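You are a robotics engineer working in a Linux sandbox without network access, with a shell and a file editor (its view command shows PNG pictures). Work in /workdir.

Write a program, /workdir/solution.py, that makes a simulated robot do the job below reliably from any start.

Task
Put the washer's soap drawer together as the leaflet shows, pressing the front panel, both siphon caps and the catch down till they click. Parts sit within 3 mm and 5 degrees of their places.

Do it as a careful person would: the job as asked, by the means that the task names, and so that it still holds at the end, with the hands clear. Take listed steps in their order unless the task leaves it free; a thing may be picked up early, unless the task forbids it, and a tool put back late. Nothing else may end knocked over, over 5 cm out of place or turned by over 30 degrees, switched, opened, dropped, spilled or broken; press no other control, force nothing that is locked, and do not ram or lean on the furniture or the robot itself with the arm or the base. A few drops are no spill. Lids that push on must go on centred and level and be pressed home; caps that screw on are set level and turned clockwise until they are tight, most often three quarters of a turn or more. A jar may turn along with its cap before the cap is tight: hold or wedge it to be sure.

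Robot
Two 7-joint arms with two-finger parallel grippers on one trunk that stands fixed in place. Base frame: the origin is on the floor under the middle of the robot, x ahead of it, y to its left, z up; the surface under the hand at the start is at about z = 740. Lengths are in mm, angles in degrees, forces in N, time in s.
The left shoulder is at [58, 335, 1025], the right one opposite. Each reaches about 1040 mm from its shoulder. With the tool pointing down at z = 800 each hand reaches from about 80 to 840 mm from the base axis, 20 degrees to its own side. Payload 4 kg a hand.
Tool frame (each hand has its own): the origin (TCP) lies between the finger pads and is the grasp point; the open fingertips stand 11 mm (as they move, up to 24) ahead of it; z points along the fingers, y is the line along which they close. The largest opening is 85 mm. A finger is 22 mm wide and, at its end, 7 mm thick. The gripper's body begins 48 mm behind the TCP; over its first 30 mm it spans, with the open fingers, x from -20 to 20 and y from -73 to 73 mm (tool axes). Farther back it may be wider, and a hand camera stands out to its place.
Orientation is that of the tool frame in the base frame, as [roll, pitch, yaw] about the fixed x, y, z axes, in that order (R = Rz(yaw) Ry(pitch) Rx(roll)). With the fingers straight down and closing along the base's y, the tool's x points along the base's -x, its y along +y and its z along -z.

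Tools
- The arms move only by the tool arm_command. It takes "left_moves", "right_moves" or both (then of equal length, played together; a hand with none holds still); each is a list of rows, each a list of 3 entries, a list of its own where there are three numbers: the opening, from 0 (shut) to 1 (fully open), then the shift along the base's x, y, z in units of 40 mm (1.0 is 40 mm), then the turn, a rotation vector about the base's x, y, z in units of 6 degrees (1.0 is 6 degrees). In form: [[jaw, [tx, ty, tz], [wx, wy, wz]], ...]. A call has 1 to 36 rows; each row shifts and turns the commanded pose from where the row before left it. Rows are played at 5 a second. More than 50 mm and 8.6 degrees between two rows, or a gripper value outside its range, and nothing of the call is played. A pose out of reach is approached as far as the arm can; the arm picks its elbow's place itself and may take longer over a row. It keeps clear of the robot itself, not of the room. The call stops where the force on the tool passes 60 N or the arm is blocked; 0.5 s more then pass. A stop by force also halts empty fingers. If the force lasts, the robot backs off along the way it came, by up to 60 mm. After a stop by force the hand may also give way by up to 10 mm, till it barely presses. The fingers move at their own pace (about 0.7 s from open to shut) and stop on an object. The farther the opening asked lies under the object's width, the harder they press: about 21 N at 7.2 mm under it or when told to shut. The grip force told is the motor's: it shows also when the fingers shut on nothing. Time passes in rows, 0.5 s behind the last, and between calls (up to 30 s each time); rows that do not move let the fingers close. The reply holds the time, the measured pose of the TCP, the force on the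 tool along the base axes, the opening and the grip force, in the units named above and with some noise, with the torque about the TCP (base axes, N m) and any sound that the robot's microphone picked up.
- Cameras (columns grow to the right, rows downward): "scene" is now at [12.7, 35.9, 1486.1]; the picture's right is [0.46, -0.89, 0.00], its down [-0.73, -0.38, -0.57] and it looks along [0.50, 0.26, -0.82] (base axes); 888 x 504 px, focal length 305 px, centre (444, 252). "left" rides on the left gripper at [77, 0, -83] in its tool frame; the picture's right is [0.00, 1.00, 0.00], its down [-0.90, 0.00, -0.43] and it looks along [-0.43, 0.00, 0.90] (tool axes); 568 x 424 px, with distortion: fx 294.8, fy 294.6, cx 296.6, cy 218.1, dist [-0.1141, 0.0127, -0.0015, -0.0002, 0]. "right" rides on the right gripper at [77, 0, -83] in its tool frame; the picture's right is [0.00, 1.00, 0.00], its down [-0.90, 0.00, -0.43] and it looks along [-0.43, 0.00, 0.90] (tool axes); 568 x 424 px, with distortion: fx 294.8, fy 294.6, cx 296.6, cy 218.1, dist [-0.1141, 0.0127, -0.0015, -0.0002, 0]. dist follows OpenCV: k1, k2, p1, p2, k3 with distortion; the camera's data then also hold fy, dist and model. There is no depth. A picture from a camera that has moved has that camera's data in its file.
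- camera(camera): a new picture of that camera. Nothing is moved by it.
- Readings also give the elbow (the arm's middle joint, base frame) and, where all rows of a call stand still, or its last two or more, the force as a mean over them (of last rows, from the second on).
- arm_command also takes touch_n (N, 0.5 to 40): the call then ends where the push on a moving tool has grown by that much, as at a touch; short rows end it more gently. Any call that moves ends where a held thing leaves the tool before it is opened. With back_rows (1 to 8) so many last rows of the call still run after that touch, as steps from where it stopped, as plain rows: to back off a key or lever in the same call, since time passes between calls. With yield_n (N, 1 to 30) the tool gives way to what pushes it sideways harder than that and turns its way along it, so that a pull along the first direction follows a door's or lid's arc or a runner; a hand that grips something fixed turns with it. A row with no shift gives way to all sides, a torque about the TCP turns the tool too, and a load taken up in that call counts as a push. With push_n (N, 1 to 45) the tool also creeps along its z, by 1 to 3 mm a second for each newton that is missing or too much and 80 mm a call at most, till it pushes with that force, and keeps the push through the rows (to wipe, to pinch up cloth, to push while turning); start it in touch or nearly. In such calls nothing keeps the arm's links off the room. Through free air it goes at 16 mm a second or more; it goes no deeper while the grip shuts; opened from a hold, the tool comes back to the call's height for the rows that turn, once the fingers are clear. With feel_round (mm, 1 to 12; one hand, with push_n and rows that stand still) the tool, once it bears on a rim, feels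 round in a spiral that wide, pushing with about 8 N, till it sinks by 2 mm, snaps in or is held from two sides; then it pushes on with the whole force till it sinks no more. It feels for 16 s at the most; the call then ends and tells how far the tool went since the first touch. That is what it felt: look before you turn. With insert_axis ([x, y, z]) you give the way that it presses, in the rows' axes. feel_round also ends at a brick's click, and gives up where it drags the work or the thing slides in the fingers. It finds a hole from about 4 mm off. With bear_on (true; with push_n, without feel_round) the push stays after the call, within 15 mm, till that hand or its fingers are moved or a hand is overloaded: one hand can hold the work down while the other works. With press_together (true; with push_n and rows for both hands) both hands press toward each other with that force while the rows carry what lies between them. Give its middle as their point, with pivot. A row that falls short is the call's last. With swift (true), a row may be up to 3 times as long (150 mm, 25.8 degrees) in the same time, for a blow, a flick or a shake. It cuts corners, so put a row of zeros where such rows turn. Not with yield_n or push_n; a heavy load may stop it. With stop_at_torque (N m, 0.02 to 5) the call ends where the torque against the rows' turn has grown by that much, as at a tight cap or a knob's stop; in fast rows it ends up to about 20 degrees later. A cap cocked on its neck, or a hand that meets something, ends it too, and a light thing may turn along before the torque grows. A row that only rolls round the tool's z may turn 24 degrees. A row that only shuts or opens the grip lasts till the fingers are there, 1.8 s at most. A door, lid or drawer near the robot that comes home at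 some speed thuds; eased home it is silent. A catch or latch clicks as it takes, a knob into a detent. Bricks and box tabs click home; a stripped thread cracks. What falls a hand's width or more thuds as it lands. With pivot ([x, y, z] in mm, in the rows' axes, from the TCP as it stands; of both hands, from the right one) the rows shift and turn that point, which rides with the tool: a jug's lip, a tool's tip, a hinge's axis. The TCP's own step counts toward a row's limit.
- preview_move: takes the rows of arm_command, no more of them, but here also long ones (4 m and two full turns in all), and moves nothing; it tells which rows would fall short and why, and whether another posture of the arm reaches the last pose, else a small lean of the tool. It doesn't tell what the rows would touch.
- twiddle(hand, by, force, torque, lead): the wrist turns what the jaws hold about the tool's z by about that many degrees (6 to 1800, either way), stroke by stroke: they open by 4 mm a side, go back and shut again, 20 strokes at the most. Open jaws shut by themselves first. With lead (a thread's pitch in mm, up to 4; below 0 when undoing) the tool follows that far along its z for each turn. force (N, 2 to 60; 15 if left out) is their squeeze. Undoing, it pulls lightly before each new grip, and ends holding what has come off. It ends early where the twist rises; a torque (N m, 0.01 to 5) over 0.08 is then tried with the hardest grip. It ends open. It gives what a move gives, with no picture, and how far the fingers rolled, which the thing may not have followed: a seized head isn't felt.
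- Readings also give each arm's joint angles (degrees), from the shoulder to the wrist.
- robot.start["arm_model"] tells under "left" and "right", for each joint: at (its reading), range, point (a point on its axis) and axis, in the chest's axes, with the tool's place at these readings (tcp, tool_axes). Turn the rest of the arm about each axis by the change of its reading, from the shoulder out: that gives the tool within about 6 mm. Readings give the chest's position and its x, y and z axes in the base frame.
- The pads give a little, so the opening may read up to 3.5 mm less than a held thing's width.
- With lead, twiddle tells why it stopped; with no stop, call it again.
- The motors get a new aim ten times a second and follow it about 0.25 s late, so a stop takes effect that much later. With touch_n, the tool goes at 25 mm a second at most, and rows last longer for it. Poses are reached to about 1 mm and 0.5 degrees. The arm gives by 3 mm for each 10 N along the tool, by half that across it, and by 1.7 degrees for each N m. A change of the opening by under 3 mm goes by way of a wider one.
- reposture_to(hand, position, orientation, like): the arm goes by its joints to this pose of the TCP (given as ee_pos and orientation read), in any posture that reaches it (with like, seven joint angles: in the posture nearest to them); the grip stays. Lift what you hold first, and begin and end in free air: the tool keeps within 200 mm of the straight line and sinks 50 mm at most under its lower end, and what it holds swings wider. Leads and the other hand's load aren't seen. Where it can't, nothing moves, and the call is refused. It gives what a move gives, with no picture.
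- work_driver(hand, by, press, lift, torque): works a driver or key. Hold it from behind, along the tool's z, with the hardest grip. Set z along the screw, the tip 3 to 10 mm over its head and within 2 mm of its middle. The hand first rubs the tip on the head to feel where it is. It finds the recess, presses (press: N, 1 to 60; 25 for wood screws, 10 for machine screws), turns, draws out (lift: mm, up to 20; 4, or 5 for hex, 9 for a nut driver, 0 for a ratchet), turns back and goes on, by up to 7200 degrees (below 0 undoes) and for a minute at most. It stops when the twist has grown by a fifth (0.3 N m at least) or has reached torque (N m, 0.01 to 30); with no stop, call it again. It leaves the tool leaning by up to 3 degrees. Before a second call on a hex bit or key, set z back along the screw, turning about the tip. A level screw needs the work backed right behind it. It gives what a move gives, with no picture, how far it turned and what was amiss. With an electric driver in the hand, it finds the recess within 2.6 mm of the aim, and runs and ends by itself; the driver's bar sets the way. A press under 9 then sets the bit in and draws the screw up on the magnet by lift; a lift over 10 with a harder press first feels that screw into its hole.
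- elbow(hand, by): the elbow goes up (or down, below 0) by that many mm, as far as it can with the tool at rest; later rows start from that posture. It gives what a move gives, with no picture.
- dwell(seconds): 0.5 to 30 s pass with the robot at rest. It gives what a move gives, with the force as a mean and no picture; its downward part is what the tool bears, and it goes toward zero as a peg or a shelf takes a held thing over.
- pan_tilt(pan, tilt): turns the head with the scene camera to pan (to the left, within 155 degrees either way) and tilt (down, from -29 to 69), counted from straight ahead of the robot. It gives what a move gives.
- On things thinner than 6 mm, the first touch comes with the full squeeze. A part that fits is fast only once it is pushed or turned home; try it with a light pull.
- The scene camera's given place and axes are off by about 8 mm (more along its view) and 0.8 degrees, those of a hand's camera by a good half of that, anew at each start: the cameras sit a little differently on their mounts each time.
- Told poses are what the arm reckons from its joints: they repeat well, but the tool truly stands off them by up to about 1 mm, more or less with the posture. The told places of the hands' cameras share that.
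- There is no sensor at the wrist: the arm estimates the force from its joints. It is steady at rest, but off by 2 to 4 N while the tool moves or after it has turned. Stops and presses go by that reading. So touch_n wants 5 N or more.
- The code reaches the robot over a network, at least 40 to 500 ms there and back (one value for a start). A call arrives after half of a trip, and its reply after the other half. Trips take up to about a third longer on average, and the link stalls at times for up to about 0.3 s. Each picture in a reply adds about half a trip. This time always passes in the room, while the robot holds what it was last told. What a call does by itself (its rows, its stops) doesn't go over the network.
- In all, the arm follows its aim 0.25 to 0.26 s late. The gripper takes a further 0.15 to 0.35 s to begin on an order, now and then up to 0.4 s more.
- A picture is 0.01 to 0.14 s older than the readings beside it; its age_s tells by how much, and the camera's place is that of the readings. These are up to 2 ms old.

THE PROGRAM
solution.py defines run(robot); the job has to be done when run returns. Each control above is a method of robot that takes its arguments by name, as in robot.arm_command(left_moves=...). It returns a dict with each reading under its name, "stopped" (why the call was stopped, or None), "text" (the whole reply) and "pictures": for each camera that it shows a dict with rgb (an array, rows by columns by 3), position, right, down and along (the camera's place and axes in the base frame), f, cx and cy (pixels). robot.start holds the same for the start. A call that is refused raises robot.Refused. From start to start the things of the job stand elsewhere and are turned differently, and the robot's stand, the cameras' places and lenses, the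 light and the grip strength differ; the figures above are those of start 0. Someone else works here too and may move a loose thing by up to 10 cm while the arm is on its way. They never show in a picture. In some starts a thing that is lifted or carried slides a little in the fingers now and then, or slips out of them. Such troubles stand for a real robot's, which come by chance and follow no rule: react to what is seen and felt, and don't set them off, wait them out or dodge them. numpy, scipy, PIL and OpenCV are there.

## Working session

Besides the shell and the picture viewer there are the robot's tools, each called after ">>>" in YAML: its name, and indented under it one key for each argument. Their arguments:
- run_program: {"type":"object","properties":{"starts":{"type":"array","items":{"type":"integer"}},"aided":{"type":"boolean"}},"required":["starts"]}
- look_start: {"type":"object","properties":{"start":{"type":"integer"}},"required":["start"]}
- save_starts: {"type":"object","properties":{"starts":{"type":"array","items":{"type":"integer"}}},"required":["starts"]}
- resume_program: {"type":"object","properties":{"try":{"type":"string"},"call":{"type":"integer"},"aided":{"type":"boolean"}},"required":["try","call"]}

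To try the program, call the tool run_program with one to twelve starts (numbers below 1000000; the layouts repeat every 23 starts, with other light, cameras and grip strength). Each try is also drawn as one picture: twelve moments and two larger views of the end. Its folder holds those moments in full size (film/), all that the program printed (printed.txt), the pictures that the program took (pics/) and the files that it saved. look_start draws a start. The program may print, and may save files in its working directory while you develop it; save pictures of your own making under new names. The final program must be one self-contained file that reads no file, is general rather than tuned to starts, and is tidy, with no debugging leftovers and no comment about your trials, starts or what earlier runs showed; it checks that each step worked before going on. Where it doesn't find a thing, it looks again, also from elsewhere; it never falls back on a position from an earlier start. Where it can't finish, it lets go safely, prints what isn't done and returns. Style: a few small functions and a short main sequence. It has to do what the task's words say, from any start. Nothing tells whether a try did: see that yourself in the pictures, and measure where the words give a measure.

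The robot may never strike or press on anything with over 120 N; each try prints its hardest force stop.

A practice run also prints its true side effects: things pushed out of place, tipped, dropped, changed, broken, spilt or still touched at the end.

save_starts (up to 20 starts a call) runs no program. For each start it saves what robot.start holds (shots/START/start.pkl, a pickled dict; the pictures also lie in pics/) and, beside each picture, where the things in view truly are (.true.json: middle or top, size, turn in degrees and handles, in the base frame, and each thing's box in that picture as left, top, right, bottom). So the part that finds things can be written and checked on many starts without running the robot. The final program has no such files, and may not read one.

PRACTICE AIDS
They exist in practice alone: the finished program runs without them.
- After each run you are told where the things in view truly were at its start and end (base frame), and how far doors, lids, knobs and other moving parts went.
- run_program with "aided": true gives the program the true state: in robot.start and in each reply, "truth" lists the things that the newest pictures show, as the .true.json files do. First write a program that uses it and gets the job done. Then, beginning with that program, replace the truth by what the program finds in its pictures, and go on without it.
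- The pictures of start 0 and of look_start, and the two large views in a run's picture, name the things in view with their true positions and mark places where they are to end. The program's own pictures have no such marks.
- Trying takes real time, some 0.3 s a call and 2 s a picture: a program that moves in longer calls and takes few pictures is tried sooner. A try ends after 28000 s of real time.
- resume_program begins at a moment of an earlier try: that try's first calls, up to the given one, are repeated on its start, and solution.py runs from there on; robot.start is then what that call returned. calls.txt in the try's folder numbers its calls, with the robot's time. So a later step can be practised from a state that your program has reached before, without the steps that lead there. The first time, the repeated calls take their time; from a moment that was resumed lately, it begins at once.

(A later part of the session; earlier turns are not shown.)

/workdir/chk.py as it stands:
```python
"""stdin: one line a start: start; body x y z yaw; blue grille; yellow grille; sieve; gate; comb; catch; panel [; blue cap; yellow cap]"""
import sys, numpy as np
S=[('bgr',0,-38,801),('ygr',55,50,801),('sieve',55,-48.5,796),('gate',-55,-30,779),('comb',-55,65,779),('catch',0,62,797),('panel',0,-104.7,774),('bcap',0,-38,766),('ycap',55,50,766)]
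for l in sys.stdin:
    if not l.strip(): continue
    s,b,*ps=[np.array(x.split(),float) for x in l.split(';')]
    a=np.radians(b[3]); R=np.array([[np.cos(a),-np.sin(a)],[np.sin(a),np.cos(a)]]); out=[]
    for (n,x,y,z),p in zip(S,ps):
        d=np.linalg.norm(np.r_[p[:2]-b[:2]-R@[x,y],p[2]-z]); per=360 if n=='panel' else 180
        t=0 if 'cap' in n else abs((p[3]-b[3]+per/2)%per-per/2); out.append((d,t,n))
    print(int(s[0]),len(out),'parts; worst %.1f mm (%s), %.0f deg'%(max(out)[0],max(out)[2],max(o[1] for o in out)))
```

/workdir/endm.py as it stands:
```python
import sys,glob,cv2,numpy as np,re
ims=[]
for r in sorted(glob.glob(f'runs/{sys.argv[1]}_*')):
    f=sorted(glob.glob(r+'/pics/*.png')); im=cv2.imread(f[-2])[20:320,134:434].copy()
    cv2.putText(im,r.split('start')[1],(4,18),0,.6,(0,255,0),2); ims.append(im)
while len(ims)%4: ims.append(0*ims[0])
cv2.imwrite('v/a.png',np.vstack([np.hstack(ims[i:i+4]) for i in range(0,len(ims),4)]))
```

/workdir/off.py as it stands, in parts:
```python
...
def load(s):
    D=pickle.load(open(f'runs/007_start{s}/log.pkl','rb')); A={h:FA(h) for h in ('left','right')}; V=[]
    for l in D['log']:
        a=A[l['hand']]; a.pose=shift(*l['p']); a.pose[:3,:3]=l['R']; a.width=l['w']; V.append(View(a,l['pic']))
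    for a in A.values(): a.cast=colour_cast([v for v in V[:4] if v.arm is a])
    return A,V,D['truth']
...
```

>>> run_program:
  starts: [160,161,162,163,164,165,166,167,169,170,171,191]

```text
start 160: the program ran to its end; ended at 456 s after 255 calls; force stops 0; side effects: none; picture: runs/045_start160/film.png
truly, at the start (base frame, mm): soap drawer body middle [666.0, -10.0, 771.0], turned -17.0 degrees; blue grille middle [527.0, 385.0, 753.0], turned 148.0 degrees; yellow grille middle [471.0, -168.0, 753.0], turned -143.0 degrees; tablet sieve middle [480.0, -324.0, 762.0], turned 81.0 degrees; liquid gate middle [722.0, -300.0, 781.0], turned -126.0 degrees; powder comb middle [754.0, -324.0, 781.0], turned -126.0 degrees; blue siphon cap middle [717.0, 169.0, 758.0], turned 172.0 degrees; yellow siphon cap middle [694.0, -211.0, 758.0], turned -127.0 degrees; release catch middle [474.0, 213.0, 751.0], turned -118.0 degrees; drawer front panel middle [686.0, 243.0, 773.0], turned 15.0 degrees
truly, at the end (base frame, mm): soap drawer body middle [670.0, -7.0, 771.0], turned -18.0 degrees; blue grille middle [659.0, -43.0, 801.0], turned -18.0 degrees; yellow grille middle [738.0, 24.0, 801.0], turned 162.0 degrees; tablet sieve middle [708.0, -70.0, 796.0], turned -17.0 degrees; liquid gate middle [608.0, -18.0, 779.0], turned -18.0 degrees; powder comb middle [638.0, 72.0, 779.0], turned -18.0 degrees; release catch middle [689.0, 52.0, 797.0], turned -17.0 degrees; drawer front panel middle [638.0, -107.0, 774.0], turned -18.0 degrees

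start 161: the program ran to its end; ended at 470 s after 257 calls; force stops 0; side effects: none; picture: runs/045_start161/film.png
truly, at the start (base frame, mm): soap drawer body middle [590.0, 91.0, 771.0], turned -82.0 degrees; blue grille middle [579.0, 496.0, 753.0], turned 147.0 degrees; yellow grille middle [602.0, -108.0, 753.0], turned 173.0 degrees; tablet sieve middle [459.0, -129.0, 762.0], turned 157.0 degrees; liquid gate middle [688.0, -98.0, 781.0], turned -59.0 degrees; powder comb middle [722.0, -77.0, 781.0], turned -59.0 degrees; blue siphon cap middle [639.0, 253.0, 758.0], turned -55.0 degrees; yellow siphon cap middle [782.0, 29.0, 758.0], turned -157.0 degrees; release catch middle [502.0, 239.0, 751.0], turned -86.0 degrees; drawer front panel middle [644.0, 319.0, 773.0], turned -174.0 degrees; small pine holder middle [705.0, -88.0, 753.0], turned 31.0 degrees
truly, at the end (base frame, mm): soap drawer body middle [592.0, 91.0, 771.0], turned -82.0 degrees; blue grille middle [555.0, 86.0, 801.0], turned 98.0 degrees; yellow grille middle [649.0, 45.0, 801.0], turned 98.0 degrees; tablet sieve middle [552.0, 30.0, 796.0], turned 98.0 degrees; liquid gate middle [555.0, 141.0, 779.0], turned -82.0 degrees; powder comb middle [648.0, 156.0, 779.0], turned -82.0 degrees; blue siphon cap middle [554.0, 86.0, 766.0], turned -109.0 degrees; yellow siphon cap middle [649.0, 44.0, 766.0], turned 152.0 degrees; release catch middle [653.0, 100.0, 797.0], turned -82.0 degrees; drawer front panel middle [488.0, 76.0, 774.0], turned -82.0 degrees

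start 162: the program ran to its end; ended at 635 s after 339 calls; force stops 0; side effects: none; picture: runs/045_start162/film.png
truly, at the start (base frame, mm): soap drawer body middle [697.0, 112.0, 771.0], turned 170.0 degrees; blue grille middle [526.0, 209.0, 753.0], turned 161.0 degrees; yellow grille middle [521.0, -55.0, 753.0], turned -30.0 degrees; tablet sieve middle [523.0, -166.0, 762.0], turned 107.0 degrees; liquid gate middle [672.0, -154.0, 781.0], turned -100.0 degrees; powder comb middle [712.0, -160.0, 781.0], turned -100.0 degrees; blue siphon cap middle [769.0, 295.0, 758.0], turned -82.0 degrees; yellow siphon cap middle [817.0, -41.0, 758.0], turned -80.0 degrees; release catch middle [633.0, 265.0, 751.0], turned 103.0 degrees; drawer front panel middle [653.0, 405.0, 773.0], turned -39.0 degrees
truly, at the end (base frame, mm): soap drawer body middle [702.0, 90.0, 771.0], turned 171.0 degrees; blue grille middle [708.0, 127.0, 801.0], turned 171.0 degrees; yellow grille middle [640.0, 50.0, 801.0], turned -9.0 degrees; tablet sieve middle [656.0, 147.0, 796.0], turned 171.0 degrees; liquid gate middle [762.0, 110.0, 779.0], turned -9.0 degrees; powder comb middle [746.0, 17.0, 779.0], turned -9.0 degrees; release catch middle [692.0, 29.0, 797.0], turned 171.0 degrees; drawer front panel middle [719.0, 194.0, 774.0], turned 171.0 degrees
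Looking again: the liquid gate is not seen in its place

start 163: the program ran to its end; ended at 509 s after 287 calls; force stops 0; side effects: none; picture: runs/045_start163/film.png
truly, at the start (base frame, mm): soap drawer body middle [667.0, 112.0, 771.0], turned -12.0 degrees; blue grille middle [468.0, 175.0, 753.0], turned -27.0 degrees; yellow grille middle [760.0, -310.0, 753.0], turned 93.0 degrees; tablet sieve middle [471.0, -73.0, 762.0], turned -13.0 degrees; liquid gate middle [569.0, -134.0, 781.0], turned -92.0 degrees; powder comb middle [609.0, -135.0, 781.0], turned -92.0 degrees; blue siphon cap middle [787.0, 281.0, 758.0], turned -64.0 degrees; yellow siphon cap middle [709.0, -47.0, 758.0], turned 33.0 degrees; release catch middle [449.0, 323.0, 751.0], turned -86.0 degrees; drawer front panel middle [571.0, 379.0, 773.0], turned -43.0 degrees; small pine holder middle [589.0, -135.0, 753.0], turned -2.0 degrees
truly, at the end (base frame, mm): soap drawer body middle [671.0, 113.0, 771.0], turned -13.0 degrees; blue grille middle [663.0, 76.0, 801.0], turned 167.0 degrees; yellow grille middle [736.0, 150.0, 801.0], turned 167.0 degrees; tablet sieve middle [713.0, 54.0, 796.0], turned -13.0 degrees; liquid gate middle [611.0, 96.0, 779.0], turned 167.0 degrees; powder comb middle [632.0, 189.0, 779.0], turned 167.0 degrees; release catch middle [684.0, 174.0, 797.0], turned 167.0 degrees; drawer front panel middle [647.0, 11.0, 774.0], turned -13.0 degrees

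start 164: the program ran to its end; ended at 498 s after 271 calls; force stops 0; side effects: none; picture: runs/045_start164/film.png
truly, at the start (base frame, mm): soap drawer body middle [627.0, 33.0, 771.0], turned 96.0 degrees; blue grille middle [517.0, 193.0, 753.0], turned -83.0 degrees; yellow grille middle [445.0, -37.0, 753.0], turned 68.0 degrees; tablet sieve middle [524.0, -289.0, 762.0], turned -106.0 degrees; liquid gate middle [627.0, -221.0, 781.0], turned -102.0 degrees; powder comb middle [667.0, -229.0, 781.0], turned -102.0 degrees; blue siphon cap middle [719.0, 246.0, 758.0], turned -70.0 degrees; yellow siphon cap middle [582.0, -115.0, 758.0], turned 155.0 degrees; release catch middle [404.0, 280.0, 751.0], turned -103.0 degrees; drawer front panel middle [542.0, 368.0, 773.0], turned 27.0 degrees; small pine holder middle [647.0, -225.0, 753.0], turned -12.0 degrees; leaflet middle [875.0, 102.0, 873.0], turned -87.0 degrees
truly, at the end (base frame, mm): soap drawer body middle [628.0, 34.0, 771.0], turned 95.0 degrees; blue grille middle [666.0, 38.0, 801.0], turned -85.0 degrees; yellow grille middle [573.0, 83.0, 801.0], turned 96.0 degrees; tablet sieve middle [671.0, 93.0, 796.0], turned -84.0 degrees; liquid gate middle [663.0, -18.0, 779.0], turned -84.0 degrees; powder comb middle [568.0, -28.0, 779.0], turned -85.0 degrees; release catch middle [566.0, 28.0, 797.0], turned -85.0 degrees; drawer front panel middle [732.0, 44.0, 774.0], turned 95.0 degrees
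Looking again: the blue grille is not where it was

start 165: the program ran to its end; ended at 517 s after 252 calls; force stops 0; side effects: none; picture: runs/045_start165/film.png
truly, at the start (base frame, mm): soap drawer body middle [605.0, 168.0, 771.0], turned 180.0 degrees; blue grille middle [465.0, 111.0, 753.0], turned -4.0 degrees; yellow grille middle [713.0, -226.0, 753.0], turned 68.0 degrees; tablet sieve middle [550.0, -182.0, 762.0], turned -98.0 degrees; liquid gate middle [578.0, -75.0, 781.0], turned -115.0 degrees; powder comb middle [615.0, -92.0, 781.0], turned -115.0 degrees; blue siphon cap middle [654.0, 312.0, 758.0], turned -104.0 degrees; yellow siphon cap middle [755.0, -14.0, 758.0], turned -168.0 degrees; release catch middle [471.0, 237.0, 751.0], turned -125.0 degrees; drawer front panel middle [657.0, 409.0, 773.0], turned 3.0 degrees; small pine holder middle [596.0, -83.0, 753.0], turned -25.0 degrees
truly, at the end (base frame, mm): soap drawer body middle [606.0, 165.0, 771.0], turned 179.0 degrees; blue grille middle [607.0, 203.0, 801.0], turned -1.0 degrees; yellow grille middle [550.0, 115.0, 801.0], turned 179.0 degrees; tablet sieve middle [551.0, 214.0, 796.0], turned 0.0 degrees; liquid gate middle [661.0, 194.0, 779.0], turned 179.0 degrees; powder comb middle [659.0, 99.0, 779.0], turned 179.0 degrees; release catch middle [605.0, 103.0, 797.0], turned 180.0 degrees; drawer front panel middle [607.0, 270.0, 774.0], turned 179.0 degrees

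start 166: the program ran to its end; ended at 1091 s after 448 calls; force stops 0; side effects: none; picture: runs/045_start166/film.png
truly, at the start (base frame, mm): soap drawer body middle [679.0, 108.0, 771.0], turned -91.0 degrees; blue grille middle [831.0, 289.0, 753.0], turned -177.0 degrees; yellow grille middle [503.0, 84.0, 753.0], turned 8.0 degrees; tablet sieve middle [631.0, -312.0, 762.0], turned 143.0 degrees; liquid gate middle [756.0, -173.0, 781.0], turned -105.0 degrees; powder comb middle [795.0, -184.0, 781.0], turned -105.0 degrees; blue siphon cap middle [723.0, 256.0, 758.0], turned -81.0 degrees; yellow siphon cap middle [826.0, 78.0, 758.0], turned -6.0 degrees; release catch middle [604.0, 304.0, 751.0], turned 81.0 degrees; drawer front panel middle [592.0, 381.0, 773.0], turned 10.0 degrees; small pine holder middle [775.0, -178.0, 753.0], turned -15.0 degrees
truly, at the end (base frame, mm): soap drawer body middle [685.0, 107.0, 771.0], turned -91.0 degrees; blue grille middle [647.0, 107.0, 801.0], turned 89.0 degrees; yellow grille middle [734.0, 51.0, 801.0], turned 90.0 degrees; tablet sieve middle [636.0, 53.0, 796.0], turned -91.0 degrees; liquid gate middle [655.0, 163.0, 779.0], turned 89.0 degrees; powder comb middle [751.0, 162.0, 779.0], turned -91.0 degrees; release catch middle [747.0, 106.0, 797.0], turned 89.0 degrees; drawer front panel middle [580.0, 108.0, 774.0], turned -91.0 degrees
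Looking again: the front panel slipped out of the fingers
Looking again: the front panel slipped out of the fingers
Looking again: the blue grille is not where it was
Looking again: the powder comb is not seen in its place
Looking again: the liquid gate slipped out of the fingers

start 167: the program ran to its end; ended at 567 s after 258 calls; force stops 0; side effects: none; picture: runs/045_start167/film.png
truly, at the start (base frame, mm): soap drawer body middle [639.0, -5.0, 771.0], turned 177.0 degrees; blue grille middle [658.0, 174.0, 753.0], turned -79.0 degrees; yellow grille middle [966.0, -155.0, 753.0], turned 133.0 degrees; tablet sieve middle [650.0, -280.0, 762.0], turned 138.0 degrees; liquid gate middle [672.0, -164.0, 781.0], turned -103.0 degrees; powder comb middle [711.0, -173.0, 781.0], turned -103.0 degrees; blue siphon cap middle [705.0, 260.0, 758.0], turned -86.0 degrees; yellow siphon cap middle [769.0, -29.0, 758.0], turned -76.0 degrees; release catch middle [527.0, 222.0, 751.0], turned -66.0 degrees; drawer front panel middle [635.0, 351.0, 773.0], turned -6.0 degrees; small pine holder middle [692.0, -169.0, 753.0], turned -13.0 degrees
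truly, at the end (base frame, mm): soap drawer body middle [640.0, -9.0, 771.0], turned 177.0 degrees; blue grille middle [642.0, 30.0, 801.0], turned 178.0 degrees; yellow grille middle [583.0, -56.0, 801.0], turned 178.0 degrees; tablet sieve middle [588.0, 43.0, 796.0], turned 177.0 degrees; liquid gate middle [697.0, 19.0, 779.0], turned -3.0 degrees; powder comb middle [692.0, -76.0, 779.0], turned -3.0 degrees; yellow siphon cap middle [583.0, -56.0, 766.0], turned -96.0 degrees; release catch middle [637.0, -70.0, 797.0], turned 177.0 degrees; drawer front panel middle [646.0, 96.0, 774.0], turned 177.0 degrees

start 169: the program ran to its end; ended at 680 s after 341 calls; force stops 0; side effects: none; picture: runs/045_start169/film.png
truly, at the start (base frame, mm): soap drawer body middle [707.0, 103.0, 771.0], turned 92.0 degrees; blue grille middle [509.0, 136.0, 753.0], turned 20.0 degrees; yellow grille middle [494.0, -94.0, 753.0], turned -110.0 degrees; tablet sieve middle [798.0, -184.0, 762.0], turned 141.0 degrees; liquid gate middle [618.0, -79.0, 781.0], turned -96.0 degrees; powder comb middle [657.0, -83.0, 781.0], turned -96.0 degrees; blue siphon cap middle [741.0, 250.0, 758.0], turned 29.0 degrees; yellow siphon cap middle [793.0, -34.0, 758.0], turned -79.0 degrees; release catch middle [532.0, 276.0, 751.0], turned -79.0 degrees; drawer front panel middle [554.0, 388.0, 773.0], turned 153.0 degrees; small pine holder middle [638.0, -81.0, 753.0], turned -6.0 degrees
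truly, at the end (base frame, mm): soap drawer body middle [708.0, 59.0, 771.0], turned 143.0 degrees; blue grille middle [731.0, 89.0, 801.0], turned -37.0 degrees; yellow grille middle [634.0, 53.0, 801.0], turned 143.0 degrees; tablet sieve middle [694.0, 131.0, 796.0], turned 143.0 degrees; liquid gate middle [770.0, 50.0, 779.0], turned -37.0 degrees; powder comb middle [712.0, -26.0, 779.0], turned -37.0 degrees; release catch middle [670.0, 10.0, 797.0], turned 143.0 degrees; drawer front panel middle [772.0, 143.0, 774.0], turned 143.0 degrees
Looking again: the blue grille is not where it was
Looking again: the liquid gate is not seen in its place

start 170: the program ran to its end; ended at 500 s after 255 calls; force stops 0; side effects: none; picture: runs/045_start170/film.png
truly, at the start (base frame, mm): soap drawer body middle [678.0, -44.0, 771.0], turned -88.0 degrees; blue grille middle [516.0, 16.0, 753.0], turned -6.0 degrees; yellow grille middle [524.0, -282.0, 753.0], turned -126.0 degrees; tablet sieve middle [651.0, -271.0, 762.0], turned 46.0 degrees; liquid gate middle [813.0, -338.0, 781.0], turned -67.0 degrees; powder comb middle [850.0, -322.0, 781.0], turned -67.0 degrees; blue siphon cap middle [744.0, 103.0, 758.0], turned -102.0 degrees; yellow siphon cap middle [702.0, -171.0, 758.0], turned 180.0 degrees; release catch middle [628.0, 153.0, 751.0], turned 52.0 degrees; drawer front panel middle [747.0, 256.0, 773.0], turned 62.0 degrees; small pine holder middle [831.0, -330.0, 753.0], turned 23.0 degrees
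truly, at the end (base frame, mm): soap drawer body middle [683.0, -46.0, 771.0], turned -88.0 degrees; blue grille middle [645.0, -47.0, 801.0], turned 92.0 degrees; yellow grille middle [734.0, -99.0, 801.0], turned -88.0 degrees; tablet sieve middle [636.0, -103.0, 796.0], turned 92.0 degrees; liquid gate middle [651.0, 8.0, 779.0], turned -88.0 degrees; powder comb middle [746.0, 11.0, 779.0], turned -88.0 degrees; blue siphon cap middle [645.0, -47.0, 766.0], turned -133.0 degrees; yellow siphon cap middle [734.0, -99.0, 766.0], turned -129.0 degrees; release catch middle [745.0, -44.0, 797.0], turned 92.0 degrees; drawer front panel middle [578.0, -49.0, 774.0], turned -88.0 degrees

start 171: the program ran to its end; ended at 655 s after 321 calls; force stops 0; side effects: none; picture: runs/045_start171/film.png
truly, at the start (base frame, mm): soap drawer body middle [678.0, 18.0, 771.0], turned 15.0 degrees; blue grille middle [507.0, 75.0, 753.0], turned -171.0 degrees; yellow grille middle [599.0, -380.0, 753.0], turned 79.0 degrees; tablet sieve middle [524.0, -257.0, 762.0], turned -18.0 degrees; liquid gate middle [799.0, -255.0, 781.0], turned -78.0 degrees; powder comb middle [839.0, -247.0, 781.0], turned -78.0 degrees; blue siphon cap middle [681.0, 179.0, 758.0], turned -110.0 degrees; yellow siphon cap middle [605.0, -162.0, 758.0], turned -119.0 degrees; release catch middle [544.0, 184.0, 751.0], turned -156.0 degrees; drawer front panel middle [611.0, 333.0, 773.0], turned 37.0 degrees
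truly, at the end (base frame, mm): soap drawer body middle [683.0, 18.0, 771.0], turned 15.0 degrees; blue grille middle [693.0, -19.0, 801.0], turned -165.0 degrees; yellow grille middle [724.0, 81.0, 801.0], turned 15.0 degrees; tablet sieve middle [749.0, -15.0, 796.0], turned 14.0 degrees; liquid gate middle [638.0, -24.0, 779.0], turned 15.0 degrees; powder comb middle [613.0, 67.0, 779.0], turned 14.0 degrees; release catch middle [667.0, 78.0, 797.0], turned -165.0 degrees; drawer front panel middle [709.0, -84.0, 774.0], turned 15.0 degrees
Looking again: the yellow grille has turned in the fingers
Looking again: the tablet sieve slipped out of the fingers

start 191: the program ran to its end; ended at 505 s after 284 calls; force stops 0; side effects: none; picture: runs/045_start191/film.png
truly, at the start (base frame, mm): soap drawer body middle [716.0, 71.0, 771.0], turned -100.0 degrees; blue grille middle [587.0, 274.0, 753.0], turned -7.0 degrees; yellow grille middle [531.0, -5.0, 753.0], turned 83.0 degrees; tablet sieve middle [529.0, 141.0, 762.0], turned 91.0 degrees; liquid gate middle [680.0, -249.0, 781.0], turned -69.0 degrees; powder comb middle [717.0, -234.0, 781.0], turned -69.0 degrees; blue siphon cap middle [719.0, 256.0, 758.0], turned -68.0 degrees; yellow siphon cap middle [662.0, -102.0, 758.0], turned 96.0 degrees; release catch middle [503.0, 247.0, 751.0], turned -65.0 degrees; drawer front panel middle [690.0, 368.0, 773.0], turned 1.0 degrees; small pine holder middle [699.0, -242.0, 753.0], turned 21.0 degrees
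truly, at the end (base frame, mm): soap drawer body middle [700.0, 50.0, 771.0], turned -75.0 degrees; blue grille middle [664.0, 40.0, 801.0], turned -76.0 degrees; yellow grille middle [762.0, 9.0, 801.0], turned 104.0 degrees; tablet sieve middle [666.0, -15.0, 796.0], turned 105.0 degrees; liquid gate middle [657.0, 96.0, 779.0], turned -75.0 degrees; powder comb middle [749.0, 120.0, 779.0], turned -75.0 degrees; release catch middle [760.0, 66.0, 797.0], turned -76.0 degrees; drawer front panel middle [598.0, 23.0, 774.0], turned -75.0 degrees
```

```bash
cd /workdir && python chk.py <<'E'
160; 670 -7 771 -18; 659 -43 801 -18; 738 24 801 162; 708 -70 796 -17; 608 -18 779 -18; 638 72 779 -18; 689 52 797 -17; 638 -107 774 -18
161; 592 91 771 -82; 555 86 801 98; 649 45 801 98; 552 30 796 98; 555 141 779 -82; 648 156 779 -82; 653 100 797 -82; 488 76 774 -82; 554 86 766 0; 649 44 766 0
162; 702 90 771 171; 708 127 801 171; 640 50 801 -9; 656 147 796 171; 762 110 779 -9; 746 17 779 -9; 692 29 797 171; 719 194 774 171
163; 671 113 771 -13; 663 76 801 167; 736 150 801 167; 713 54 796 -13; 611 96 779 167; 632 189 779 167; 684 174 797 167; 647 11 774 -13
164; 628 34 771 95; 666 38 801 -85; 573 83 801 96; 671 93 796 -84; 663 -18 779 -84; 568 -28 779 -85; 566 28 797 -85; 732 44 774 95
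165; 606 165 771 179; 607 203 801 -1; 550 115 801 179; 551 214 796 0; 661 194 779 179; 659 99 779 179; 605 103 797 180; 607 270 774 179
166; 685 107 771 -91; 647 107 801 89; 734 51 801 90; 636 53 796 -91; 655 163 779 89; 751 162 779 -91; 747 106 797 89; 580 108 774 -91
167; 640 -9 771 177; 642 30 801 178; 583 -56 801 178; 588 43 796 177; 697 19 779 -3; 692 -76 779 -3; 637 -70 797 177; 646 96 774 177
169; 708 59 771 143; 731 89 801 -37; 634 53 801 143; 694 131 796 143; 770 50 779 -37; 712 -26 779 -37; 670 10 797 143; 772 143 774 143
170; 683 -46 771 -88; 645 -47 801 92; 734 -99 801 -88; 636 -103 796 92; 651 8 779 -88; 746 11 779 -88; 745 -44 797 92; 578 -49 774 -88; 645 -47 766 0; 734 -99 766 0
171; 683 18 771 15; 693 -19 801 -165; 724 81 801 15; 749 -15 796 14; 638 -24 779 15; 613 67 779 14; 667 78 797 -165; 709 -84 774 15
191; 700 50 771 -75; 664 40 801 -76; 762 9 801 104; 666 -15 796 105; 657 96 779 -75; 749 120 779 -75; 760 66 797 -76; 598 23 774 -75
E
cat > capm.py <<'E'
"""for each try: the picture in which both caps are best seen on their pipes"""
import glob,json,cv2,numpy as np
B={149:(490,-7,-173),150:(687,-20,177),151:(652,19,-3),152:(587,-31,-178),153:(646,0,89),154:(652,49,-8),155:(606,29,174),156:(669,103,34),157:(695,127,171),158:(657,131,-94),159:(672,-83,26),168:(720,71,-100),
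160:(670,-7,-18),161:(592,91,-82),162:(702,90,171),163:(671,113,-13),164:(628,34,95),165:(606,165,179),166:(685,107,-91),167:(640,-9,177),169:(708,82,143),170:(683,-46,-88),171:(683,18,15),191:(720,71,-100)}
ims=[]
for s,(x,y,a) in B.items():
    a=np.radians(a); R=np.array([[np.cos(a),-np.sin(a),0],[np.sin(a),np.cos(a),0],[0,0,1]])
    P=np.array([[55,50,44],[0,-38,44],[55,20,55],[55,82,55],[22,-38,55],[-22,-38,55],[33,50,55],[77,50,55]])@R.T+[x,y,740]; best=(-1e9,)
    for f in sorted(glob.glob(f'runs/04[45]_start{s}/pics/*.json')):
        if 'scene' in f or 'true' in f: continue
        j=json.load(open(f)); L=(P-j['position'])@np.array([j['right'],j['down'],j['along']]).T
        if (L[:,2]<50).any(): continue
        q=L[:,:2]/L[:,2:]; px=(q*(1+j['dist'][0]*(q**2).sum(1,keepdims=True))*j['f']+[j['cx'],j['cy']]).astype(int)
        if (px<12).any() or (px>[555,411]).any(): continue
        im=cv2.imread(f[:-5]+'.png'); hsv=cv2.cvtColor(im,cv2.COLOR_BGR2HSV)
        def share(p,lo,hi,r): w=hsv[p[1]-r:p[1]+r,p[0]-r:p[0]+r]; return ((w[...,0]>lo)&(w[...,0]<hi)&(w[...,1]>120)).mean()
        sc=min(share(px[0],19,35,9),share(px[1],100,125,9))-sum(share(p,19,35,4)+share(p,100,125,4) for p in px[4:])
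        if sc>best[0]: best=(sc,im,px[:2].mean(0))
    c=cv2.getRectSubPix(best[1],(300,300),tuple(map(float,best[2]))); c=cv2.resize(c,(210,210)); cv2.putText(c,str(s),(4,18),0,.6,(0,255,0),2); ims.append(c)
cv2.imwrite('v/b.png',np.vstack([np.hstack(ims[i:i+6]) for i in range(0,24,6)]))
E
python capm.py; python endm.py 045; cmp solution.py final_v5.py && cmp solution.py runs/045_start191/solution.py && echo same; grep -c "slipped" runs/04[45]_*/printed.txt | grep -v ":0"; cat runs/04[45]_*/printed.txt | sort | uniq -c
```

```text
160 7 parts; worst 0.8 mm (bgr), 1 deg
161 9 parts; worst 1.7 mm (comb), 0 deg
162 7 parts; worst 1.4 mm (gate), 0 deg
163 7 parts; worst 1.1 mm (catch), 0 deg
164 7 parts; worst 1.5 mm (comb), 1 deg
165 7 parts; worst 1.0 mm (ygr), 1 deg
166 7 parts; worst 1.1 mm (comb), 1 deg
167 7 parts; worst 1.1 mm (bgr), 1 deg
169 7 parts; worst 1.1 mm (panel), 0 deg
170 9 parts; worst 0.9 mm (ygr), 0 deg
171 7 parts; worst 1.4 mm (panel), 1 deg
191 7 parts; worst 1.5 mm (sieve), 1 deg
same
runs/044_start149/printed.txt:1
runs/044_start154/printed.txt:1
runs/044_start159/printed.txt:1
runs/045_start166/printed.txt:3
runs/045_start171/printed.txt:1
      3 Looking again: the blue grille is not where it was
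      1 Looking again: the blue siphon cap is not where it was
      4 Looking again: the front panel slipped out of the fingers
      2 Looking again: the liquid gate is not seen in its place
      1 Looking again: the liquid gate slipped out of the fingers
      1 Looking again: the powder comb is not seen in its place
      2 Looking again: the tablet sieve slipped out of the fingers
      1 Looking again: the yellow grille has turned in the fingers
      1 Looking again: the yellow grille is not where it was
```

View /workdir/v/a.png

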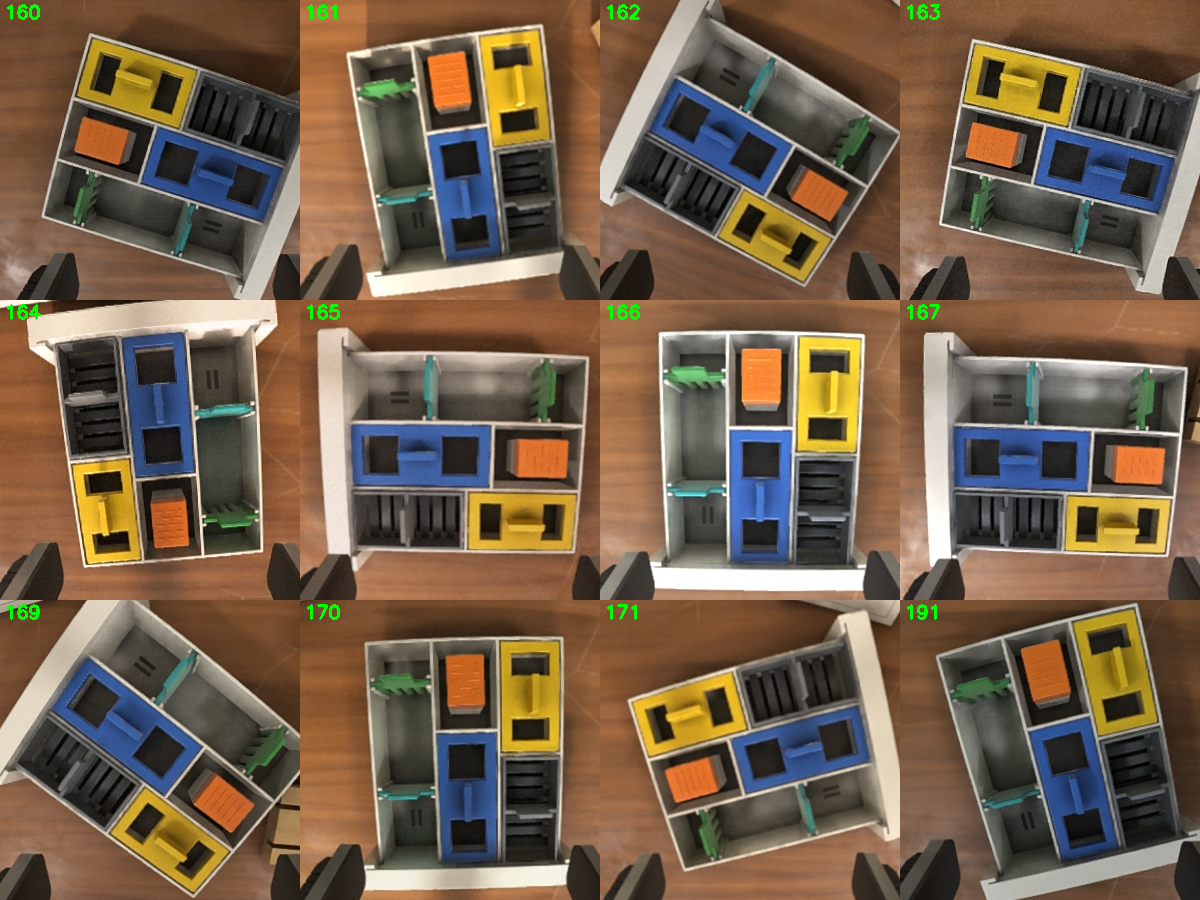

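View /workdir/v/b.png

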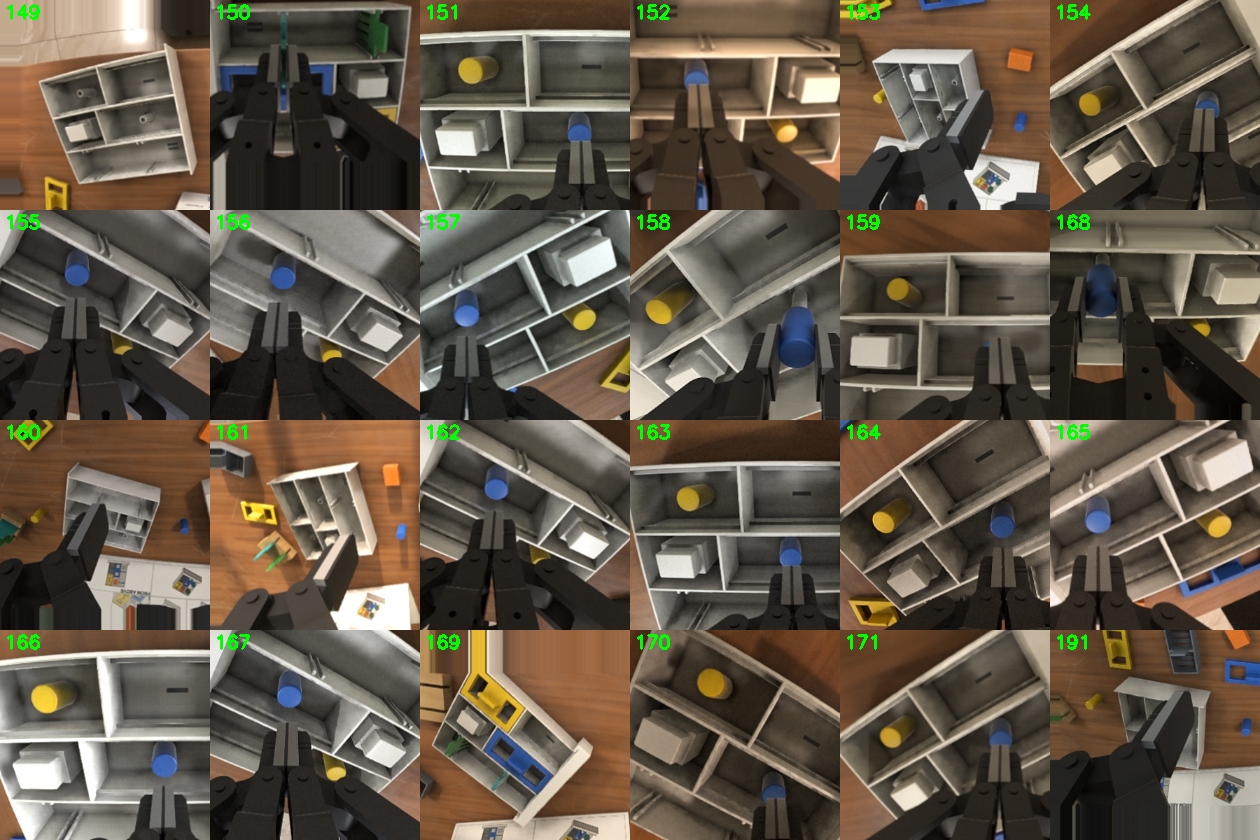

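```bash
cd /workdir; cmp solution.py final_v5.py && echo same; wc -l solution.py; ls -d runs/04[45]_start* | tr '\n' ' '; for s in 153 160 168 169 191; do d=$(ls -d runs/04[45]_start$s); echo; echo == $d; ls $d; cat $d/printed.txt | head -40; ls $d/pics | grep png | wc -l; done
```

```text
same
1504 solution.py
runs/044_start149 runs/044_start150 runs/044_start151 runs/044_start152 runs/044_start153 runs/044_start154 runs/044_start155 runs/044_start156 runs/044_start157 runs/044_start158 runs/044_start159 runs/044_start168 runs/045_start160 runs/045_start161 runs/045_start162 runs/045_start163 runs/045_start164 runs/045_start165 runs/045_start166 runs/045_start167 runs/045_start169 runs/045_start170 runs/045_start171 runs/045_start191 
== runs/044_start153
calls.txt
film
film.png
pics
printed.txt
solution.py
97

== runs/045_start160
calls.txt
film
film.png
pics
printed.txt
solution.py
92

== runs/044_start168
calls.txt
film
film.png
pics
printed.txt
solution.py
98

== runs/045_start169
calls.txt
film
film.png
pics
printed.txt
solution.py
Looking again: the blue grille is not where it was
Looking again: the liquid gate is not seen in its place
118

== runs/045_start191
calls.txt
film
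film.png
pics
printed.txt
solution.py
102
```

```bash
cd /workdir; d=$(ls -d runs/04[45]_start153); head -c 9000 $d/calls.txt; echo; ls $d/pics | grep png | tr '\n' ' '; ls $d/film
```

```text
1 1.7 s reposture_to
2 3.1 s reposture_to
3 4.0 s arm_command
4 4.8 s arm_command
5 6.0 s arm_command
6 6.2 s camera
7 8.7 s arm_command
8 8.8 s camera
9 10.2 s arm_command
10 10.3 s camera
11 12.9 s arm_command
12 13.0 s camera
13 18.5 s arm_command
14 26.4 s arm_command
15 27.8 s arm_command
16 28.0 s camera
17 32.1 s arm_command
18 32.2 s camera
19 35.0 s arm_command
20 35.1 s camera
21 41.7 s arm_command
22 48.0 s arm_command
23 48.1 s camera
24 52.2 s arm_command
25 52.4 s camera
26 55.1 s arm_command
27 55.3 s camera
28 72.0 s arm_command
29 72.2 s camera
30 73.6 s arm_command
31 75.8 s arm_command
32 76.0 s camera
33 77.5 s arm_command
34 79.2 s arm_command
35 79.3 s camera
36 86.2 s arm_command
37 86.3 s camera
38 90.4 s arm_command
39 90.6 s camera
40 93.7 s arm_command
41 95.2 s arm_command
42 97.0 s arm_command
43 98.2 s arm_command
44 105.2 s arm_command
45 105.3 s camera
46 106.9 s arm_command
47 109.2 s arm_command
48 109.3 s camera
49 110.8 s arm_command
50 112.5 s arm_command
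51 112.6 s camera
52 116.2 s arm_command
53 116.3 s camera
54 118.2 s arm_command
55 118.4 s camera
56 119.6 s arm_command
57 119.8 s camera
58 121.1 s arm_command
59 121.2 s camera
60 123.9 s arm_command
61 131.8 s arm_command
62 132.8 s arm_command
63 133.8 s arm_command
64 135.7 s arm_command
65 137.7 s arm_command
66 139.0 s arm_command
67 139.1 s camera
68 140.4 s arm_command
69 148.2 s arm_command
70 151.4 s arm_command
71 153.2 s arm_command
72 153.4 s camera
73 158.8 s arm_command
74 164.5 s arm_command
75 164.6 s camera
76 166.8 s arm_command
77 169.1 s arm_command
78 169.2 s camera
79 170.9 s arm_command
80 172.5 s arm_command
81 172.7 s camera
82 177.7 s arm_command
83 177.9 s camera
84 180.2 s arm_command
85 180.3 s camera
86 181.6 s arm_command
87 181.8 s camera
88 183.1 s arm_command
89 183.2 s camera
90 186.1 s arm_command
91 190.9 s arm_command
92 192.0 s arm_command
93 193.8 s arm_command
94 195.7 s arm_command
95 197.2 s arm_command
96 197.3 s camera
97 198.8 s arm_command
98 205.4 s arm_command
99 207.3 s arm_command
100 207.4 s camera
101 214.6 s arm_command
102 218.6 s arm_command
103 218.8 s camera
104 221.5 s arm_command
105 223.7 s arm_command
106 223.9 s camera
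107 225.6 s arm_command
108 227.3 s arm_command
109 227.4 s camera
110 230.5 s arm_command
111 230.7 s camera
112 233.0 s arm_command
113 233.1 s camera
114 234.4 s arm_command
115 234.5 s camera
116 235.8 s arm_command
117 235.9 s camera
118 238.8 s arm_command
119 243.7 s arm_command
120 244.7 s arm_command
121 246.6 s arm_command
122 248.4 s arm_command
123 249.8 s arm_command
124 250.0 s camera
125 251.4 s arm_command
126 258.4 s arm_command
127 260.2 s arm_command
128 260.4 s camera
129 263.3 s arm_command
130 263.5 s camera
131 266.7 s arm_command
132 268.9 s arm_command
133 269.1 s camera
134 270.7 s arm_command
135 272.3 s arm_command
136 272.5 s camera
137 276.2 s arm_command
138 276.3 s camera
139 278.2 s arm_command
140 278.4 s camera
141 279.7 s arm_command
142 279.9 s camera
143 281.2 s arm_command
144 281.3 s camera
145 284.0 s arm_command
146 285.9 s arm_command
147 286.9 s arm_command
148 288.8 s arm_command
149 290.6 s arm_command
150 290.8 s camera
151 294.4 s arm_command
152 294.6 s camera
153 297.7 s arm_command
154 300.0 s arm_command
155 300.1 s camera
156 301.7 s arm_command
157 303.3 s arm_command
158 303.5 s camera
159 307.4 s arm_command
160 307.6 s camera
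161 309.5 s arm_command
162 309.7 s camera
163 311.0 s arm_command
164 311.1 s camera
165 312.5 s arm_command
166 312.6 s camera
167 315.4 s arm_command
168 317.2 s arm_command
169 318.3 s arm_command
170 320.1 s arm_command
171 322.0 s arm_command
172 322.1 s camera
173 327.3 s arm_command
174 331.1 s arm_command
175 331.3 s camera
176 332.7 s arm_command
177 334.9 s arm_command
178 335.0 s camera
179 336.8 s arm_command
180 338.5 s arm_command
181 338.6 s camera
182 341.3 s arm_command
183 341.5 s camera
184 343.5 s arm_command
185 343.6 s camera
186 345.1 s arm_command
187 345.2 s camera
188 346.6 s arm_command
189 346.7 s camera
190 349.5 s arm_command
191 357.2 s arm_command
192 359.1 s arm_command
193 360.9 s arm_command
194 361.0 s camera
195 363.6 s arm_command
196 363.7 s camera
197 365.3 s arm_command
198 367.5 s arm_command
199 367.7 s camera
200 369.2 s arm_command
201 370.9 s arm_command
202 371.0 s camera
203 373.9 s arm_command
204 374.1 s camera
205 376.0 s arm_command
206 376.1 s camera
207 377.4 s arm_command
208 377.7 s camera
209 379.0 s arm_command
210 379.1 s camera
211 381.8 s arm_command
212 389.6 s arm_command
213 391.1 s arm_command
214 392.9 s arm_command
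215 393.1 s camera
216 397.9 s arm_command
217 398.1 s camera
218 400.3 s arm_command
219 402.6 s arm_command
220 402.7 s camera
221 404.3 s arm_command
222 406.0 s arm_command
223 406.1 s camera
224 410.4 s arm_command
225 410.6 s camera
226 412.5 s arm_command
227 412.7 s camera
228 414.0 s arm_command
229 414.1 s camera
230 415.5 s arm_command
231 415.6 s camera
232 418.6 s arm_command
233 422.2 s arm_command
234 423.3 s arm_command
235 424.7 s arm_command
236 426.6 s arm_command
237 426.7 s camera
238 432.0 s arm_command
239 435.5 s arm_command
240 435.6 s camera
241 438.6 s arm_command
242 440.9 s arm_command
243 441.0 s camera
244 442.8 s arm_command
245 444.4 s arm_command
246 444.6 s camera
247 448.8 s arm_command
248 449.0 s camera
249 450.7 s arm_command
250 450.9 s camera
251 452.2 s arm_command
252 452.3 s camera
253 453.6 s arm_command
254 453.7 s camera
255 456.6 s arm_command
256 459.4 s arm_command
257 461.1 s arm_command
258 462.9 s arm_command
259 464.6 s arm_command
260 464.8 s camera
261 466.0 s arm_command
262 470.5 s arm_command
263 472.4 s arm_command
264 472.6 s camera
265 476.5 s arm_command
266 476.7 s camera
267 480.8 s arm_command
268 480.9 s camera
269 483.7 s arm_command
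270 483.8 s camera
271 486.6 s arm_command
272 490.8 s arm_command
273 491.7 s arm_command

000_left.png 000_right.png 000_scene.png 007_left.png 009_left.png 011_right.png 014_right.png 020_right.png 023_right.png 025_right.png 030_left.png 032_left.png 035_left.png 038_left.png 041_left.png 045_left.png 048_left.png 050_left.png 058_left.png 061_left.png 065_left.png 067_left.png 070_left.png 072_left.png 074_left.png 084_left.png 090_left.png 094_right.png 098_right.png 101_right.png 103_right.png 106_right.png 108_right.png 110_right.png 118_right.png 123_right.png 127_left.png 130_left.png 133_left.png 136_left.png 138_left.png 140_left.png 142_left.png 150_left.png 155_left.png 157_left.png 160_left.png 164_left.png 166_left.png 168_left.png 170_left.png 172_left.png 179_left.png 181_left.png 184_left.png 188_left.png 190_left.png 192_left.png 194_left.png 196_left.png 203_left.png 206_right.png 209_right.png 213_right.png 215_right.png 217_right.png 219_right.png 221_right.png 227_right.png 229_right.png 232_right.png 235_right.png 237_right.png 239_right.png 242_right.png 244_right.png 249_right.png 252_right.png 255_right.png 258_right.png 260_right.png 262_right.png 264_right.png 266_right.png 273_right.png 276_left.png 279_left.png 282_left.png 285_left.png 287_left.png 289_left.png 291_left.png 297_left.png 302_left.png 304_left.png 306_left.png 308_left.png 00_0s.png
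01_26s.png
02_48s.png
03_86s.png
04_111s.png
05_148s.png
06_180s.png
07_231s.png
08_272s.png
09_338s.png
10_398s.png
11_492s.png
```

```bash
cd /workdir; grep -n "ORDER\|^def run" -A6 solution.py | head -70; cat > /tmp/sheet.py <<'E'
import sys,glob,os
from PIL import Image,ImageDraw
def sheet(starts,out,lo,hi):
    ims=[]
    for s in starts:
        d=glob.glob(f'/workdir/runs/04[45]_start{s}')[0]
        fs=[f for f in sorted(glob.glob(d+'/pics/*.png')) if not os.path.basename(f).startswith('000')]
        for f in fs[lo:hi]:
            im=Image.open(f).convert('RGB').resize((284,212))
            ImageDraw.Draw(im).text((3,3),f'{s} {os.path.basename(f)}',fill=(255,0,0))
            ims.append(im)
    W=7;H=(len(ims)+W-1)//W
    S=Image.new('RGB',(W*284,H*212))
    for i,im in enumerate(ims):S.paste(im,((i%W)*284,(i//W)*212))
    S.save(out)
sheet([153],'/workdir/v/c153.png',22,57)
E
python3 /tmp/sheet.py
```

```text
392:    return cv2.remap(image, pixels[..., 0], pixels[..., 1], cv2.INTER_LINEAR, borderMode=cv2.BORDER_REPLICATE)
393-
394-
395-class View:
396-    """A picture of a hand camera, with the hand as it stood."""
397-
398-    def __init__(self, arm, picture):
--
1494:def run(robot):
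1495-    scene = Scene(robot)
1496-    try:
1497-        for arm in scene.arms:
1498-            get_ready(scene, arm)
1499-        assemble(scene)
1500-    except (Trouble, robot.Refused) as trouble:
```

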